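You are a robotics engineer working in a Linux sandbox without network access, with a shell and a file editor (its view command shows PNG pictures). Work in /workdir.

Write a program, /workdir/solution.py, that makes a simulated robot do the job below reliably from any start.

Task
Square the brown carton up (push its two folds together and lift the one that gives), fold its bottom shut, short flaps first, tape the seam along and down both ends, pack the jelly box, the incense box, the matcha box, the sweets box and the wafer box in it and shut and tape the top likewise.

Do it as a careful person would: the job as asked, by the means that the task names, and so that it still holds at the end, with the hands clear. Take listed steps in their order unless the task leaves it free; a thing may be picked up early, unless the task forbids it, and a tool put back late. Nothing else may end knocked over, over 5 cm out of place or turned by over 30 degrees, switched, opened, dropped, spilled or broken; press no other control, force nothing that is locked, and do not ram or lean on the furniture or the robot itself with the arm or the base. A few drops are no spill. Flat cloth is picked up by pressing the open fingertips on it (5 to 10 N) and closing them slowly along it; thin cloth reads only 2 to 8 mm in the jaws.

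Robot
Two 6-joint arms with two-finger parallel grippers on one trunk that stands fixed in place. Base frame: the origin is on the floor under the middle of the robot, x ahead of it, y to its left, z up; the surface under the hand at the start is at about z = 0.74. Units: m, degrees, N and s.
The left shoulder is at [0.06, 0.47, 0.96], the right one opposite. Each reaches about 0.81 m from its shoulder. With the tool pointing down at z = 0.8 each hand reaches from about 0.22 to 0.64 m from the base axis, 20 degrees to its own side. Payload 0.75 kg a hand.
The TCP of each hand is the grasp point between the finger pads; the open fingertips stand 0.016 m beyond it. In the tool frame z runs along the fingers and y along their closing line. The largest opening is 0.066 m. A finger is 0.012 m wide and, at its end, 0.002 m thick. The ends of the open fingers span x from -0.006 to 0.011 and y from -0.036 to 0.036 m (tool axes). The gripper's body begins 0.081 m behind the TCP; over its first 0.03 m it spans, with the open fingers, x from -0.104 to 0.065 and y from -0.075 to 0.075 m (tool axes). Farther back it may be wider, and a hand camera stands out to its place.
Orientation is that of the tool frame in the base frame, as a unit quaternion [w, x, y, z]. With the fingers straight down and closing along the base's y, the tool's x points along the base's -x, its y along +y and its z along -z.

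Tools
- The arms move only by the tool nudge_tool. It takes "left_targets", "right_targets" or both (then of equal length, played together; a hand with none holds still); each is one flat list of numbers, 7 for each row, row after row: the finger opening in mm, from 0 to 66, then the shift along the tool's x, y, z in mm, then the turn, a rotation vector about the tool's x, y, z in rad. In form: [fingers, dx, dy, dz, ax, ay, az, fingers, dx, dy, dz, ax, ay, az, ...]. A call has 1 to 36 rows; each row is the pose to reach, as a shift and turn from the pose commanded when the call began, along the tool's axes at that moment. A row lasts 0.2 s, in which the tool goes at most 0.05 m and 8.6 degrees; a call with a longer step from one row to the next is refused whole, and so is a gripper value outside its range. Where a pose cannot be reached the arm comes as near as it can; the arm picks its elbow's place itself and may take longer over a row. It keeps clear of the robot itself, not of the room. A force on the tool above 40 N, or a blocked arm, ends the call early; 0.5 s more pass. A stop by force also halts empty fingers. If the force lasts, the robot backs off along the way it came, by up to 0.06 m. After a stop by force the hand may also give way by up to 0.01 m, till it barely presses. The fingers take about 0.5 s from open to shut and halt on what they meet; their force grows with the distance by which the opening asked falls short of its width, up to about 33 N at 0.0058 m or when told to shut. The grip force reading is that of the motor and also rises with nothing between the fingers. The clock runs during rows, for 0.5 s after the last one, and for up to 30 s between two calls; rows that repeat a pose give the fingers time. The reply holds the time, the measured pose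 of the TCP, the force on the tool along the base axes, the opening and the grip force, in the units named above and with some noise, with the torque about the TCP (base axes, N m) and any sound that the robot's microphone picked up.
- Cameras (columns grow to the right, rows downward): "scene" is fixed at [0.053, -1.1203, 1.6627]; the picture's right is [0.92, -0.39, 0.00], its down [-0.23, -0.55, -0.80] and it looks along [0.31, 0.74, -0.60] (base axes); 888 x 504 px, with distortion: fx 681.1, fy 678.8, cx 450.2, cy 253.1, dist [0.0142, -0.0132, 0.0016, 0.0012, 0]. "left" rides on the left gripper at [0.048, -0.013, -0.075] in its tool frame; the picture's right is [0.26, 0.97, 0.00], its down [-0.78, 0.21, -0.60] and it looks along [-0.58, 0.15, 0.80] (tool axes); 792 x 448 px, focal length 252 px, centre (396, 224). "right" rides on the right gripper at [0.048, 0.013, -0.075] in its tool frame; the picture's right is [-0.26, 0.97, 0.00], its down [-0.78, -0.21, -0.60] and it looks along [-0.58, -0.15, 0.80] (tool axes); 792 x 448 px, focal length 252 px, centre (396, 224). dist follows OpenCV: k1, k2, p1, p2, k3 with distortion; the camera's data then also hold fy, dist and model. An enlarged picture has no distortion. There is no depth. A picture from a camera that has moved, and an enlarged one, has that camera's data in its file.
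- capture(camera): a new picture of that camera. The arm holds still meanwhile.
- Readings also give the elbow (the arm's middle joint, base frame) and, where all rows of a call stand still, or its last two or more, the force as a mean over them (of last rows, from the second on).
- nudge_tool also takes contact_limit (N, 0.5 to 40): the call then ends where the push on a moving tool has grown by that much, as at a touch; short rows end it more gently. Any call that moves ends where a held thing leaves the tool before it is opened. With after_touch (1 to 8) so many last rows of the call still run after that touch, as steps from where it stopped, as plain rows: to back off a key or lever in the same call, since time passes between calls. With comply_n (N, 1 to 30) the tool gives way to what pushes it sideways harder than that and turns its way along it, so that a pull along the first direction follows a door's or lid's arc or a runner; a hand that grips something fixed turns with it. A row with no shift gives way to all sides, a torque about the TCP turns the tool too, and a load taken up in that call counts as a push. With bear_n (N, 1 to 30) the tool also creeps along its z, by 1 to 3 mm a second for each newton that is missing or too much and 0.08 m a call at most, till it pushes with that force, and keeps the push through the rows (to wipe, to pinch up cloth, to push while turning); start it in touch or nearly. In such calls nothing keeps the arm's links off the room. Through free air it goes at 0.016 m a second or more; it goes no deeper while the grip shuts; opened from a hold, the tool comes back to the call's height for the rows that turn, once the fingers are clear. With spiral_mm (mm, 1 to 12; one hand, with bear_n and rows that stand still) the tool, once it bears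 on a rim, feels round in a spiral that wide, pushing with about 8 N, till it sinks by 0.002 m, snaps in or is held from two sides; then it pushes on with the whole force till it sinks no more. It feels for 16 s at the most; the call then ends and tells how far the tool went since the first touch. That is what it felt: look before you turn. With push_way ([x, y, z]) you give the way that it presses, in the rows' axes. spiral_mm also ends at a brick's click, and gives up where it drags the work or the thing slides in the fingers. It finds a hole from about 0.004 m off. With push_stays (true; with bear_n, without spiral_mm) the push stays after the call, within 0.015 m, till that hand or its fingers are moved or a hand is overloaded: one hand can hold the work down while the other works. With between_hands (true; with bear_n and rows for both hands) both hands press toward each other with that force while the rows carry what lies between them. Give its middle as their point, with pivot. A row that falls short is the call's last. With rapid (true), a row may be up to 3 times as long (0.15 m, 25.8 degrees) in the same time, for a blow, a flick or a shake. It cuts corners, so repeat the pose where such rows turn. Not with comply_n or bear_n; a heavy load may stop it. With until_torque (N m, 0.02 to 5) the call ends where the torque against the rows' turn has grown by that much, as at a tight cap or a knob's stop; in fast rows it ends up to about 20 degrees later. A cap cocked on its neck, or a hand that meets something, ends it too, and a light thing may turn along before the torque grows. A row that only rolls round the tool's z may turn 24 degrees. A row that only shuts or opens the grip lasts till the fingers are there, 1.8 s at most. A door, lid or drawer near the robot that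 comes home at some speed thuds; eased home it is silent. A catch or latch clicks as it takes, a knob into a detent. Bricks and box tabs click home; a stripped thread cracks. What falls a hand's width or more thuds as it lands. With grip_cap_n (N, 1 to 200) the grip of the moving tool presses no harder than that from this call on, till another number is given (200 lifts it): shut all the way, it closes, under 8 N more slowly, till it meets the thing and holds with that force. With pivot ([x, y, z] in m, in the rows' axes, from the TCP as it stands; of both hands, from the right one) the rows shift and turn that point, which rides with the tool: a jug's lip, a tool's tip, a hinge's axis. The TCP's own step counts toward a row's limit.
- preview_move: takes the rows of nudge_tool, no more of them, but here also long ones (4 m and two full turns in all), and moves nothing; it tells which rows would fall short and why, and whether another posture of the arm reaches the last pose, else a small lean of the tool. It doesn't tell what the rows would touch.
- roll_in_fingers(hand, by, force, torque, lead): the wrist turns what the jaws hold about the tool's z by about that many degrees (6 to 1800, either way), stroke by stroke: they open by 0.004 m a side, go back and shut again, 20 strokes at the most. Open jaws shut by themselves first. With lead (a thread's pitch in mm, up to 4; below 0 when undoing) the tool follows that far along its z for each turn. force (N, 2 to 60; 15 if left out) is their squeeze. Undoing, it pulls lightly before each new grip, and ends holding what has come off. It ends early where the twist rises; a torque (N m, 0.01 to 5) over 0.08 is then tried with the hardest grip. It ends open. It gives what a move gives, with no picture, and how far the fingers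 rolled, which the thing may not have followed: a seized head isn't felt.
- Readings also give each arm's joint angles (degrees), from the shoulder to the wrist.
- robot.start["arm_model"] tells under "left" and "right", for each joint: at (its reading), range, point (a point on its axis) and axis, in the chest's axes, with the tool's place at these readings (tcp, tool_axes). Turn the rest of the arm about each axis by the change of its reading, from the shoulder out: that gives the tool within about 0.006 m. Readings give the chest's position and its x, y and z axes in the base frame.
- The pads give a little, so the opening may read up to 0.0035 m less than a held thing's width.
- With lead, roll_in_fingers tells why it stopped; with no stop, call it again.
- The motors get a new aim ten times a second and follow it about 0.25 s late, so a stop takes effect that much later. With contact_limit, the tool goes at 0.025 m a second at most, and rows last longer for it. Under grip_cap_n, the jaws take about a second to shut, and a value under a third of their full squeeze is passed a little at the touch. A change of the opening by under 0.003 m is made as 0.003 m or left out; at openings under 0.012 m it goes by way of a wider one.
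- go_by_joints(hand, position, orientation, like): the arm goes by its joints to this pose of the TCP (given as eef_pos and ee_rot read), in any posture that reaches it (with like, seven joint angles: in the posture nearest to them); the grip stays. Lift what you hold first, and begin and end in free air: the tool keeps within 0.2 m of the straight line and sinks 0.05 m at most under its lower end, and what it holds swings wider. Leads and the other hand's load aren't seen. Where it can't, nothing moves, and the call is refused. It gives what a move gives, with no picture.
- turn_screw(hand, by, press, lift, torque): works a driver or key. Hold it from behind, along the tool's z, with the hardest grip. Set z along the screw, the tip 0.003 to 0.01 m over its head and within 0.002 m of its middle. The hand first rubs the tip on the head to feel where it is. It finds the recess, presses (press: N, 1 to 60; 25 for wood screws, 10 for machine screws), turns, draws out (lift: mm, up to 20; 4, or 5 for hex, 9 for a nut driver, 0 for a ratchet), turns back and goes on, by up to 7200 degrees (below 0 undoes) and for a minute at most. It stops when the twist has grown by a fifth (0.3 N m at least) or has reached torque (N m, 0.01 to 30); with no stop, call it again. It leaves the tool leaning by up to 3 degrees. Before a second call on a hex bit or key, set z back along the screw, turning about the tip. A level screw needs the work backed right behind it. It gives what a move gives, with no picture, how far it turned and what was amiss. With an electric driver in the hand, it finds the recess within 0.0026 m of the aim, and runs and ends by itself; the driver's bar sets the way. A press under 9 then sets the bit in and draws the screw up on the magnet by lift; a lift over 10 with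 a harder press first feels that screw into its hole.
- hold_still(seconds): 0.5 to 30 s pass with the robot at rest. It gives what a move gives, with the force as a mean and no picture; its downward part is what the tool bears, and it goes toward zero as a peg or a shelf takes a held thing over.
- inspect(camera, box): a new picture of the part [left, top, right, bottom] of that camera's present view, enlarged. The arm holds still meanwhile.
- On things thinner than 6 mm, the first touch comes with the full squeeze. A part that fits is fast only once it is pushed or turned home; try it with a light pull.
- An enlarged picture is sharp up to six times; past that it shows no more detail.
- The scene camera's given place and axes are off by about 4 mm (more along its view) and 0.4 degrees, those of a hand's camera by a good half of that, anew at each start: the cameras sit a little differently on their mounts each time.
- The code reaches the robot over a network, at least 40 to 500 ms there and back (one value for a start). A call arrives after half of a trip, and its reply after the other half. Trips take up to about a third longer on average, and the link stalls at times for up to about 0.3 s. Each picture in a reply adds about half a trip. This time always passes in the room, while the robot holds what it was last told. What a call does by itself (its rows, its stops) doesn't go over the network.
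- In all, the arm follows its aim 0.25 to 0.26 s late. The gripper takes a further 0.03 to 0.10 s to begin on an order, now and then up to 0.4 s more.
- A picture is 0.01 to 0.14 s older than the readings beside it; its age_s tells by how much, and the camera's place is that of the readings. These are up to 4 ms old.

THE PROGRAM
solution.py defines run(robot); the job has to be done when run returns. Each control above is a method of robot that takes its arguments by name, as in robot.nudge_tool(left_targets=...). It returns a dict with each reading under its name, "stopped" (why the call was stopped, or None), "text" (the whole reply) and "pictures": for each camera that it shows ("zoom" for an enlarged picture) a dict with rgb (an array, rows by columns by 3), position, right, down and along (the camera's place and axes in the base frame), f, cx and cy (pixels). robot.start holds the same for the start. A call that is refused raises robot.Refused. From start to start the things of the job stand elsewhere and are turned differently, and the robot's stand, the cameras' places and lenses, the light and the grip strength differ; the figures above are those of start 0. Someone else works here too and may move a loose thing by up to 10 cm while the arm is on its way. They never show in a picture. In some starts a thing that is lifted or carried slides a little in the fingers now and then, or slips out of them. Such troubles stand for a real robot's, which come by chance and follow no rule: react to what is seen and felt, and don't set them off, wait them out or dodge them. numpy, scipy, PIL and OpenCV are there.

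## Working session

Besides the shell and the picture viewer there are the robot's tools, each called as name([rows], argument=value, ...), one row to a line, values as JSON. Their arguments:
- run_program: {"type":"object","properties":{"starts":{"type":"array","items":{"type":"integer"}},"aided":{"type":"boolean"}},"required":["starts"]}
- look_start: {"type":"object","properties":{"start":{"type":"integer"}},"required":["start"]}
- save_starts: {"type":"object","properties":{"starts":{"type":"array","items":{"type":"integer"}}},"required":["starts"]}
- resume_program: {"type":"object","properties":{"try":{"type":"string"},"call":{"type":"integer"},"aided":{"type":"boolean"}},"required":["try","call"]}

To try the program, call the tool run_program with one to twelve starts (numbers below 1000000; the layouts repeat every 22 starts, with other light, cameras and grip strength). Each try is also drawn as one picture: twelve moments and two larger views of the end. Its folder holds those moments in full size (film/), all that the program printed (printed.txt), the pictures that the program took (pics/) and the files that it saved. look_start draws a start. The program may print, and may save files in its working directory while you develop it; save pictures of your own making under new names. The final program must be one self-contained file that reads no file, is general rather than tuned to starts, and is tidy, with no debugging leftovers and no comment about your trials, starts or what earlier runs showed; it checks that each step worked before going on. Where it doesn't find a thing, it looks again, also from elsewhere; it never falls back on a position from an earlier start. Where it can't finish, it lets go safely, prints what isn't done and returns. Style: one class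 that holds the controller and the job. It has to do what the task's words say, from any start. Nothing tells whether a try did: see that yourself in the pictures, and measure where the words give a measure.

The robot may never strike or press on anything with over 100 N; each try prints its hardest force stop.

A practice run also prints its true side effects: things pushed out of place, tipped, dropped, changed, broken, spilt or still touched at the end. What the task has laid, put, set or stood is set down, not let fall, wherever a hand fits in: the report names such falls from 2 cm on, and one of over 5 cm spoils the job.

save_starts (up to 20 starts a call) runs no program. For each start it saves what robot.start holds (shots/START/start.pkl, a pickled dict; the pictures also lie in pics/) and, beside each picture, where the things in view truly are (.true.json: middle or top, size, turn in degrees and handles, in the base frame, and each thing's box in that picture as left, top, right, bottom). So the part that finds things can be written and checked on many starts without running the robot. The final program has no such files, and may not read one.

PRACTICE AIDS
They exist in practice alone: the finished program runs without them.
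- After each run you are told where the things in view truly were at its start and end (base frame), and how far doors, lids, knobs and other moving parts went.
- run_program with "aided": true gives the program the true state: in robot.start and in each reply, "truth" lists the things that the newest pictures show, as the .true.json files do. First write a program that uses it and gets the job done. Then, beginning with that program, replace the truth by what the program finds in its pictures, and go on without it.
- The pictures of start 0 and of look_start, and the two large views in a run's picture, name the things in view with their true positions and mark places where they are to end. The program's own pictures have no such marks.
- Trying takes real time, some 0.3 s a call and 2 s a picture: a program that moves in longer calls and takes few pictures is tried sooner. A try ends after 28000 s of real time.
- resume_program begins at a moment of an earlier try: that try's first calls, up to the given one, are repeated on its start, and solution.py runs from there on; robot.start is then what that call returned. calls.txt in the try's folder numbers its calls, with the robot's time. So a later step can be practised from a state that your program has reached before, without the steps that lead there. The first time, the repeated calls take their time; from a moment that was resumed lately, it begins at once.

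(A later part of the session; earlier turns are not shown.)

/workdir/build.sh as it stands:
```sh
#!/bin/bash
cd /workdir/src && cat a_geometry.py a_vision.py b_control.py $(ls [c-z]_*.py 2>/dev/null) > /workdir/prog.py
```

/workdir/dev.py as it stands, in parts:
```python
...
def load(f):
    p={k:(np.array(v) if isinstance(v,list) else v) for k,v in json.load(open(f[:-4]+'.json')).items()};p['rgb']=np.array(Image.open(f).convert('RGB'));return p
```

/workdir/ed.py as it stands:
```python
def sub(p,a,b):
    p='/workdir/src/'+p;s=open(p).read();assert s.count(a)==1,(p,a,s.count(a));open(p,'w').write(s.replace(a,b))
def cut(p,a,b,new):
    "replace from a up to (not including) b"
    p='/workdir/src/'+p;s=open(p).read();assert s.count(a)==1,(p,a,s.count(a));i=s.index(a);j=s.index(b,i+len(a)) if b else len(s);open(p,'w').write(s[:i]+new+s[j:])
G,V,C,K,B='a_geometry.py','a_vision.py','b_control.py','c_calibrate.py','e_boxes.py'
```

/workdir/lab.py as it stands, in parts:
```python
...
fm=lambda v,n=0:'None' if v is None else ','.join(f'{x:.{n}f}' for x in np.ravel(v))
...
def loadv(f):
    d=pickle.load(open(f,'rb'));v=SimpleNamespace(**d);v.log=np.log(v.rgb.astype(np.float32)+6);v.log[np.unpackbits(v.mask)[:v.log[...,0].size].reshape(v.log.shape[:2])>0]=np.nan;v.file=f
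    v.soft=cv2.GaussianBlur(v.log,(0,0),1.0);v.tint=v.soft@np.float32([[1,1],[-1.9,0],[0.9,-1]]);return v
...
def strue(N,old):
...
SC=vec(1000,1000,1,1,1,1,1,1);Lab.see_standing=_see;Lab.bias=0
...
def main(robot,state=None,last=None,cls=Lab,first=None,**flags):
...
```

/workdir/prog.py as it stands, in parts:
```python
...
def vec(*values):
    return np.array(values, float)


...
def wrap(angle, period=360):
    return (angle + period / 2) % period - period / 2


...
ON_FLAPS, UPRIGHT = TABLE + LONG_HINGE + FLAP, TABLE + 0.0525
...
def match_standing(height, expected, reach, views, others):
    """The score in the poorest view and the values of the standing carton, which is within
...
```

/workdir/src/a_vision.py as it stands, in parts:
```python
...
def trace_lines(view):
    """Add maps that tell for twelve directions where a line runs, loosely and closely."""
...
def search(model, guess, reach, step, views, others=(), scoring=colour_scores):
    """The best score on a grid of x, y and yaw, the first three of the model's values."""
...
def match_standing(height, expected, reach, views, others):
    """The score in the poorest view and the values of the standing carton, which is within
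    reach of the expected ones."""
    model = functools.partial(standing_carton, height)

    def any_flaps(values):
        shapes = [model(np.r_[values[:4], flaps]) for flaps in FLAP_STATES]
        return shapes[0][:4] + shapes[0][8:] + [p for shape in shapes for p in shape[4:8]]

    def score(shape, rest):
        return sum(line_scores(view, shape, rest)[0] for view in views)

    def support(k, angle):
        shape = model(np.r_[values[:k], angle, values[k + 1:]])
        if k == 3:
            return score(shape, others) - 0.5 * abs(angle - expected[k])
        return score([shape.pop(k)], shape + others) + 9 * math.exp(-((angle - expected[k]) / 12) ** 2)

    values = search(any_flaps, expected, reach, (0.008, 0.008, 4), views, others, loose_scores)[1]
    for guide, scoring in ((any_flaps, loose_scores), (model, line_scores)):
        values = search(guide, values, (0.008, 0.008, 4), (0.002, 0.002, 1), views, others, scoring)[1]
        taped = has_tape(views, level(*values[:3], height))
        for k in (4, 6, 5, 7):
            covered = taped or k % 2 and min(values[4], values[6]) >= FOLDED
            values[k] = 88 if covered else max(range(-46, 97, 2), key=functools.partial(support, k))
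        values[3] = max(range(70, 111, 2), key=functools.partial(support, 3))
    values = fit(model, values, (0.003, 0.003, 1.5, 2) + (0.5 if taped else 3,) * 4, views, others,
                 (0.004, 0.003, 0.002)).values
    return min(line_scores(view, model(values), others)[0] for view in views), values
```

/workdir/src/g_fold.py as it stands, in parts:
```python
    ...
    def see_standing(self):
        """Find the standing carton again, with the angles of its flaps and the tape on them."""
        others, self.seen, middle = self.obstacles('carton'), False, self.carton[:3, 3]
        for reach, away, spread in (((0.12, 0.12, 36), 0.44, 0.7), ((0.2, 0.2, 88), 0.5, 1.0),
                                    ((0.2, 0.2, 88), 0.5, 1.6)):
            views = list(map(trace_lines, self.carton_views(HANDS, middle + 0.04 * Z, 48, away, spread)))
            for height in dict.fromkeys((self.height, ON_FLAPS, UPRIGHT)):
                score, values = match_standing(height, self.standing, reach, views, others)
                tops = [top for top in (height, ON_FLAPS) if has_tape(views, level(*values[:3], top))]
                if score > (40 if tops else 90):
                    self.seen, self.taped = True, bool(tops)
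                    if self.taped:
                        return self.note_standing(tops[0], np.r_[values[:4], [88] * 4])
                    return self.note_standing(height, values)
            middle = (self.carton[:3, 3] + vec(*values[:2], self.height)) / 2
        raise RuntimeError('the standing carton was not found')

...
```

```bash
cd /workdir && python - <<'E'
from ed import *
sub('a_vision.py','''    values = search(any_flaps, expected, reach, (0.008, 0.008, 4), views, others, loose_scores)[1]
    for guide, scoring in ((any_flaps, loose_scores), (model, line_scores)):
''','''    def sheared(corner):
        guess = np.r_[values[:3], corner, values[4:]]
        score, found = search(any_flaps, guess, (0.0201, 0.0201, 4), (0.004, 0.004, 2), views, others,
                              loose_scores)
        return score - 0.5 * abs(corner - expected[3]), tuple(found)

    corners = range(54, 127, 4) if height == ON_FLAPS else [90]
    values = search(any_flaps, expected, reach, (0.008, 0.008, 4), views, others, loose_scores)[1]
    values = vec(*max(map(sheared, corners))[1])
    for guide, scoring in ((any_flaps, loose_scores), (model, line_scores)):
''')
sub('a_vision.py',"values = search(guide, values, (0.008, 0.008, 4), (0.002, 0.002, 1), views, others, scoring)[1]","values = search(guide, values, (0.0041, 0.0041, 3), (0.002, 0.002, 1), views, others, scoring)[1]")
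sub('a_vision.py',"max(range(70, 111, 2), key=functools.partial(support, 3))","max(values[3] + vec(-4, -2, 0, 2, 4), key=functools.partial(support, 3))")
E
./build.sh; cat > t4.py <<'E'
from lab import *
import multiprocessing as mp
C=[]
for d in sorted(glob.glob('runs/098_start*')):
    F=sorted(glob.glob(d+'/v*.pkl'));T=[isinstance(pickle.load(open(f,'rb'))['tag'],dict) for f in F]
    k=0
    while k<len(F)-1:
        if T[k] and T[k+1]: C.append(F[k:k+2]);k+=2
        else: k+=1
def one(k):
    V=[trace_lines(loadv(f)) for f in C[k]];tag=V[0].tag;o=tag['others'];v=V[1];N={n:v.truth[n] for n in v.now};tr=strue(N,tag['before'])
    if tr is None: return None
    h=tag['height'];t=time.process_time()
    sc,x=prog._ms(h,tag['before'],(.12,.12,36),V,o) if hasattr(prog,'_ms') else _ms(h,tag['before'],(.12,.12,36),V,o)
    e=x-tr;e[2]=wrap(e[2],180);e=np.nan_to_num(e*SC)
    bad=np.abs(e[:2]).max()>10 or np.abs(e[2:4]).max()>3 or np.abs(e[4:]).max()>12 or sc<90
    return bad,f"{k} {C[k][1][9:-10]} w {tr[3]:.0f} fl {fm(tr[4:])} err {fm(e)} sc {sc:.0f} {time.process_time()-t:.0f}s"
from lab import _ms
if __name__=='__main__':
    with mp.Pool(2) as p:
        R=[r for r in p.map(one,list(map(int,sys.argv[1:])) or range(len(C))) if r]
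    print(len(R))
    for b,r in R:
        if b: print(r)
E
time OMP_NUM_THREADS=1 python t4.py
```

```text
95
44 start3/v0366 w 87 fl 90,90,90,90 err 1,-2,-1,1,-2,-2,-7,-2 sc 87 10s
45 start3/v0380 w 87 fl 90,90,90,90 err 3,-2,-0,0,-2,-2,-2,-2 sc 75 10s
52 start3/v0619 w 92 fl 90,90,90,90 err 2,-3,-0,-0,-2,-2,-2,-2 sc 72 5s
59 start4/v0449 w 87 fl 90,90,90,90 err 2,-1,-0,1,0,-2,-1,-2 sc 86 12s
61 start4/v0483 w 87 fl 90,90,90,90 err 1,-0,-0,0,1,-2,-2,-2 sc 74 13s
75 start5/v0577 w 92 fl 90,90,90,90 err 1,-1,-0,0,-2,-2,-2,-2 sc 58 6s
81 start6/v0342 w 90 fl 90,90,90,90 err -2,-5,-0,-0,-5,-2,-2,-2 sc 83 12s
90 start6/v0612 w 90 fl 90,90,89,90 err -2,-6,-1,-0,-2,30,-1,-2 sc 115 6s
91 start6/v0651 w 90 fl 90,90,90,90 err -2,-5,0,-0,-2,-2,0,-2 sc 61 5s
94 start9/v0325 w 63 fl -1,1,-1,1 err -23,-36,-24,24,1,21,35,-1 sc -12 14s
95 start9/v0329 w 63 fl -1,1,-1,1 err -41,74,-87,21,2,-5,78,74 sc -8 12s
96 start9/v0333 w 63 fl -1,1,-1,1 err -40,76,-83,20,-6,83,95,88 sc -24 12s
97 start9/v0339 w 63 fl -1,1,-1,1 err -93,7,-67,4,-2,92,4,2 sc -64 13s
98 start9/v0343 w 63 fl -1,1,-1,1 err -73,86,-68,2,-23,-15,77,63 sc -38 14s
99 start9/v0347 w 63 fl -1,1,-1,1 err -35,70,-89,25,3,5,74,71 sc -23 14s
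100 start9/v0353 w 63 fl -1,1,-1,1 err -66,82,-72,9,-7,4,5,83 sc -8 14s
101 start9/v0357 w 63 fl -1,nan,nan,1 err -86,84,-61,-2,-21,0,0,44 sc -19 14s
102 start9/v0361 w 63 fl -1,nan,-1,1 err -37,-44,-32,33,11,0,-0,2 sc -17 14s
real	9m12.298s
user	16m16.898s
sys	0m25.024s
```

```bash
cd /workdir && python - <<'E'
from ed import *
sub('g_fold.py','''            for height in dict.fromkeys((self.height, ON_FLAPS, UPRIGHT)):
                score, values = match_standing(height, self.standing, reach, views, others)
''','''            other = ON_FLAPS if self.height == UPRIGHT else UPRIGHT
            for height, corner in ((self.height, self.standing[3]), (ON_FLAPS, 68), (ON_FLAPS, 112), (other, 90)):
                expected = np.r_[self.standing[:3], corner, self.standing[4:]]
                score, values = match_standing(height, expected, reach, views, others)
''')
E
./build.sh
cat > solution.py <<'E'
import sys;sys.path.insert(0,'/workdir')
from lab import *
def run(robot):
    main(robot)
E
cat src/i_pack.py
```

```text
    # ------------------------------------------------------------ turning over and packing

    @staticmethod
    def at_end(hand, tilt, press):
        """Open fingers against the hand's own end wall, around a point on the carton's axis."""
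        out = SIDE[hand] * X
        rotation = leaning(-out, -tilt)
        return tips_at(out * (0.1145 - press) - 0.003 * rotation[:, 0], rotation, 0.016)

    def turning_way(self, hand, place, press=0.006):
        """A hand's way when the carton is lifted by its ends and rolled over about its length."""
        def at(height, turned, tilt, depth=press):
            return level(*place, height) @ pose((0, 0, 0), spin(turned * X)) @ self.at_end(hand, tilt, depth)
        first, last = at(0.832, 0, 79, -0.02), at(0.829, -180, 98, -0.02)
        return [shifted(first, 0.1 * Z), first, at(0.832, 0, 79), at(0.872, 0, 85),
                *(at(0.955, turned, 90) for turned in np.linspace(0, -180, 7)),
                at(0.869, -180, 98), at(0.829, -180, 98), last, shifted(last, 0.14 * Z)]

    def squeeze(self):
        """By how much, together, the carton's ends keep the hands from where they aim."""
        return sum((self.tool(hand) - self.aim(hand))[:3, 3] @ self.carton[:3, 0] * SIDE[hand]
                   for hand in HANDS)

    def roll_carton(self):
        """Roll the carton from its open flaps onto its taped bottom, under an even squeeze."""
        places = [vec(x, y, -90) for y in (-0.09, -0.11, -0.13, -0.15) for x in (0.37, 0.39)]
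        self.bring_carton(next((place for place in places if all(
            self.is_open(hand, self.turning_way(hand, place), WIDE, ['carton']) for hand in HANDS)),
            places[-1]))
        place, press = self.standing[:3], 0.005
        ways = {hand: self.turning_way(hand, place) for hand in HANDS}
        self.enter(ways, WIDE)
        self.stretch(ways, 1, 2)
        for first, last in ((2, 3), (2, 3), (2, 3), (3, 4), (4, 5), (5, 7), (7, 9), (9, 11), (11, 13)):
            ways = {hand: self.turning_way(hand, place, press) for hand in HANDS}
            self.stretch(ways, first, last, speed=0.05, turn=35)
            press += 0.4 * (0.013 - self.squeeze())
            if press > 0.02:
                raise RuntimeError('the carton is not between the hands')
        self.note_standing(UPRIGHT, vec(*place, 90, 0, 0, 0, 0))
        self.stretch(ways, 13, 14, speed=0.04)
        self.stretch(ways, 14)

    def turn_over(self):
        self.persist('turn the carton over', self.roll_carton, lambda: self.height == UPRIGHT)

    def splay_long_flaps(self):
        """Bend both long flaps outward at once, to make room for a hand between them."""
        ways = {}
        for hand, name in zip(HANDS, ('far', 'near')):
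            rotation = leaning(-SIDE[hand] * X, -35)
            arc = [self.at_flap(name, angle, rotation, 0.055, -0.008, -SIDE[hand] * 0.01)
                   for angle in (18, 0, -25, -50, -75, -40, -10)]
            ways[hand] = [shifted(arc[0], 0.06 * Z), *arc,
                          shifted(arc[-1], 0.08 * Z + 0.06 * SIDE[hand] * self.carton[:3, 0])]
        self.enter(ways, 0)
        self.stretch(ways, 1, 6, speed=0.05)
        self.wait(3)
        self.expect(near=-30, far=-30)
        self.stretch(ways, 6, speed=0.08)

    def over_floor(self, along, above):
        """The left hand upright in the carton, its tips so far along it and above its floor."""
        return self.carton @ tips_at(vec(along, -0.008, above - SHORT_HINGE + 0.0015), leaning(-Y, 0))

    def in_carton(self, name):
        """How far along and across the carton a box lies, and how far it is from lying across."""
        box = self.boxes[name]
        return (*apply(inverse(self.carton), box.frame[:3, 3])[:2],
                wrap(box.values[2] - self.standing[2] - 90, 180))

    def is_inside(self, name):
        return name in self.things and self.boxes[name].base > TABLE

    def is_packed(self, name):
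        (along, _, askew), (goal, lift) = self.in_carton(name), PACKING[name]
        return (abs(self.boxes[name].base - FLOOR - lift) < 0.007 and name in self.things
                and abs(along - goal) < (0.008 if abs(goal) > 0.05 else 0.012) and abs(askew) < 15)

    def can_push(self, name):
        (along, _, askew), goal = self.in_carton(name), PACKING[name][0]
        return self.is_inside(name) and abs(goal) > 0.05 and along * np.sign(goal) > 0.01 and abs(askew) < 30

    def see_packed(self, names):
        """Look into the carton from above for these boxes, and on the table for the lost ones."""
        hover = self.over_floor(-0.002, 0.195) @ pose((0, 0, 0), about_z(15))
        self.enter({'left': [hover, self.over_floor(0, 0.02)]}, WIDE)
        views = [trace_lines(self.picture('left'))]
        found = search(functools.partial(standing_carton, UPRIGHT), self.standing, (0.1, 0.1, 12),
                       (0.008, 0.008, 4), views, self.obstacles('carton'), line_scores)[1]
        if not self.is_at(found[:3], 0.012):
            raise RuntimeError('the carton has moved')
        for name in names:
            box = self.boxes[name]
            if self.is_inside(name) and not self.spot_box(name, views, box.values, (0.036, 0.06, 30),
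                                                          box.base, [box.size]):
                del self.things[name]
            if name not in self.things:
                any(self.spot_box(name, views, self.standing[:3], (0.06, 0.1, 90), FLOOR + lift)
                    for lift in (0, 0.033))
        lost = [name for name in BOXES if name not in self.things]
        if lost:
            self.find_boxes(*lost)

    def pack_box(self, name):
        """Lay a box across the carton, as near to its place as the hand gets."""
        size, (along, lift) = self.boxes[name].size, PACKING[name]
        grips = [shifted(grip, (size[2] / 2 - 0.014) * Z) for grip in self.box_grips()[:2]]
        for self.cramped, grip in itertools.product((False, True), grips):
            if self.can_hold('left', name, self.boxes[name].values, grip):
                break
        else:
            self.fetch_box(name)
            return
        if not self.take_box('left', name, grip):
            return
        self.shift('left', 0.06 * Z, speed=0.1)
        along, rest = np.clip(along, -0.028, 0.028), lift + size[2] - 0.014
        way = [self.over_floor(-0.02, 0.212), self.over_floor(min(along, 0.005), 0.11),
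               self.over_floor(along, rest + 0.045), self.over_floor(along, rest + 0.004)]
        self.enter({'left': way})
        self.check_hold('left', name)
        self.move('left', *way[1:3], speed=0.08)
        self.move('left', way[3], speed=0.04, hold=1)
        self.arms['left'].load = []
        self.note_box(name, size, vec(*way[3][:2, 3], self.standing[2] + 90), FLOOR + lift)
        self.grip('left', min(size[1] + 0.007, WIDE), grip_cap_n=200)
        self.move('left', way[2], speed=0.06)
        self.move('left', *way[1::-1])

    def steadying_way(self):
        """The right hand's way to the corner of a long flap, by which it holds the carton still."""
        ways = []
        for name, steep, side in itertools.product(('far', 'near'), (45, 60, 30), (1, -1)):
            out, angle = Y if name == 'far' else -Y, self.flap(name)
            up = Z * cos(angle) - out * sin(angle)
            rotation = axes(-X * cos(steep) - up * sin(steep), side * up)
            pinch = self.at_flap(name, angle, rotation, 0.05, BOARD / 2, 0.08)
            ways.append([pinch @ pose(-0.07 * Z), pinch])
        return self.best_way('right', ways, 0.04)

    def push_box(self, name):
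        """Push a packed box along the floor to its place, at the last by opening the fingers."""
        (along, across, _), goal, size = self.in_carton(name), PACKING[name][0], self.boxes[name].size
        side, rest = np.sign(goal - along), PACKING[name][1] + 0.022
        behind = np.clip(along - side * (size[1] / 2 + 0.018), -0.026, 0.026)
        face = goal - side * (size[1] / 2 + 0.006)
        reach = np.clip(face, -0.023, 0.023)
        steadying = self.steadying_way()
        self.enter({'right': steadying}, 0.04)
        self.move('right', steadying[1], speed=0.06)
        self.pinch_card('right')
        self.arms['left'].opening = 0
        self.move('left', self.over_floor(min(behind, 0.005), 0.11), self.over_floor(behind, rest + 0.045))
        self.move('left', self.over_floor(behind, rest), speed=0.06)
        self.move('left', self.over_floor(reach, rest), speed=0.04)
        for opening in np.linspace(0, min(2 * abs(face - reach), WIDE), 5)[1:]:
            self.grip('left', opening)
        self.move('left', self.over_floor(reach - side * 0.004, rest + 0.045), speed=0.06)
        self.move('left', self.over_floor(0, 0.11), self.over_floor(-0.02, 0.212))
        self.grip('right', 0.03)
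        self.move('right', steadying[0])
        self.note_box(name, size, self.boxes[name].values + (goal - along) * self.carton[:3, 0],
                      self.boxes[name].base)

    def open_top(self):
        self.bring_carton(BENCH[UPRIGHT])
        self.persist('splay the long flaps', self.splay_long_flaps,
                     lambda: max(self.flap('near'), self.flap('far')) < -20)

    @contextlib.contextmanager
    def with_contents(self):
        """While the carton is looked at and moved, the boxes that are in it go along."""
        inside = {name: inverse(self.carton) @ self.boxes[name].frame
                  for name in BOXES if self.is_inside(name)}
        for name in inside:
            del self.things[name]
        try:
            yield
        finally:
            for name, frame in inside.items():
                frame, box = self.carton @ frame, self.boxes[name]
                self.note_box(name, box.size, vec(*frame[:2, 3], bearing(frame[:, 0])), box.base)

    def fetch_box(self, name):
        """Put a box back into its row, with the carton out of the way if need be."""
        if not self.is_inside(name) and not self.plan_direct(name):
            with self.with_contents():
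                self.bring_carton(SIDING, 0.03)
        self.park_boxes()
        with self.with_contents():
            self.open_top()

    def pack(self):
        """Pack the boxes, four side by side and one on top, clear of the flaps' way."""
        self.open_top()
        names, retouches, lost = list(PACKING), 0, False
        for _ in range(30):
            try:
                if lost:
                    with self.with_contents():
                        self.see_standing()
                        self.open_top()
                elif self.can_push(names[0]):
                    self.push_box(names[0])
                else:
                    self.pack_box(names[0])
                self.see_packed(names)
                lost, retouches = False, retouches + self.is_inside(names[0])
            except RuntimeError as trouble:
                self.recover(trouble)
                lost = True
            while not lost and (self.is_packed(names[0]) or self.is_inside(names[0]) and retouches > 3):
                names, retouches = names[1:], 0
                if not names:
                    self.things = {name: shape for name, shape in self.things.items() if name not in BOXES}
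                    return
        raise TimeoutError('not all of the boxes are in the carton')
```

```bash
cd /workdir && python - <<'E'
from ed import *
sub('i_pack.py',"for y in (-0.09, -0.11, -0.13, -0.15) for x in (0.37, 0.39)]","for y in (-0.13, -0.15, -0.17) for x in (0.37, 0.39)]")
E
./build.sh
```

```text
(no output)
```

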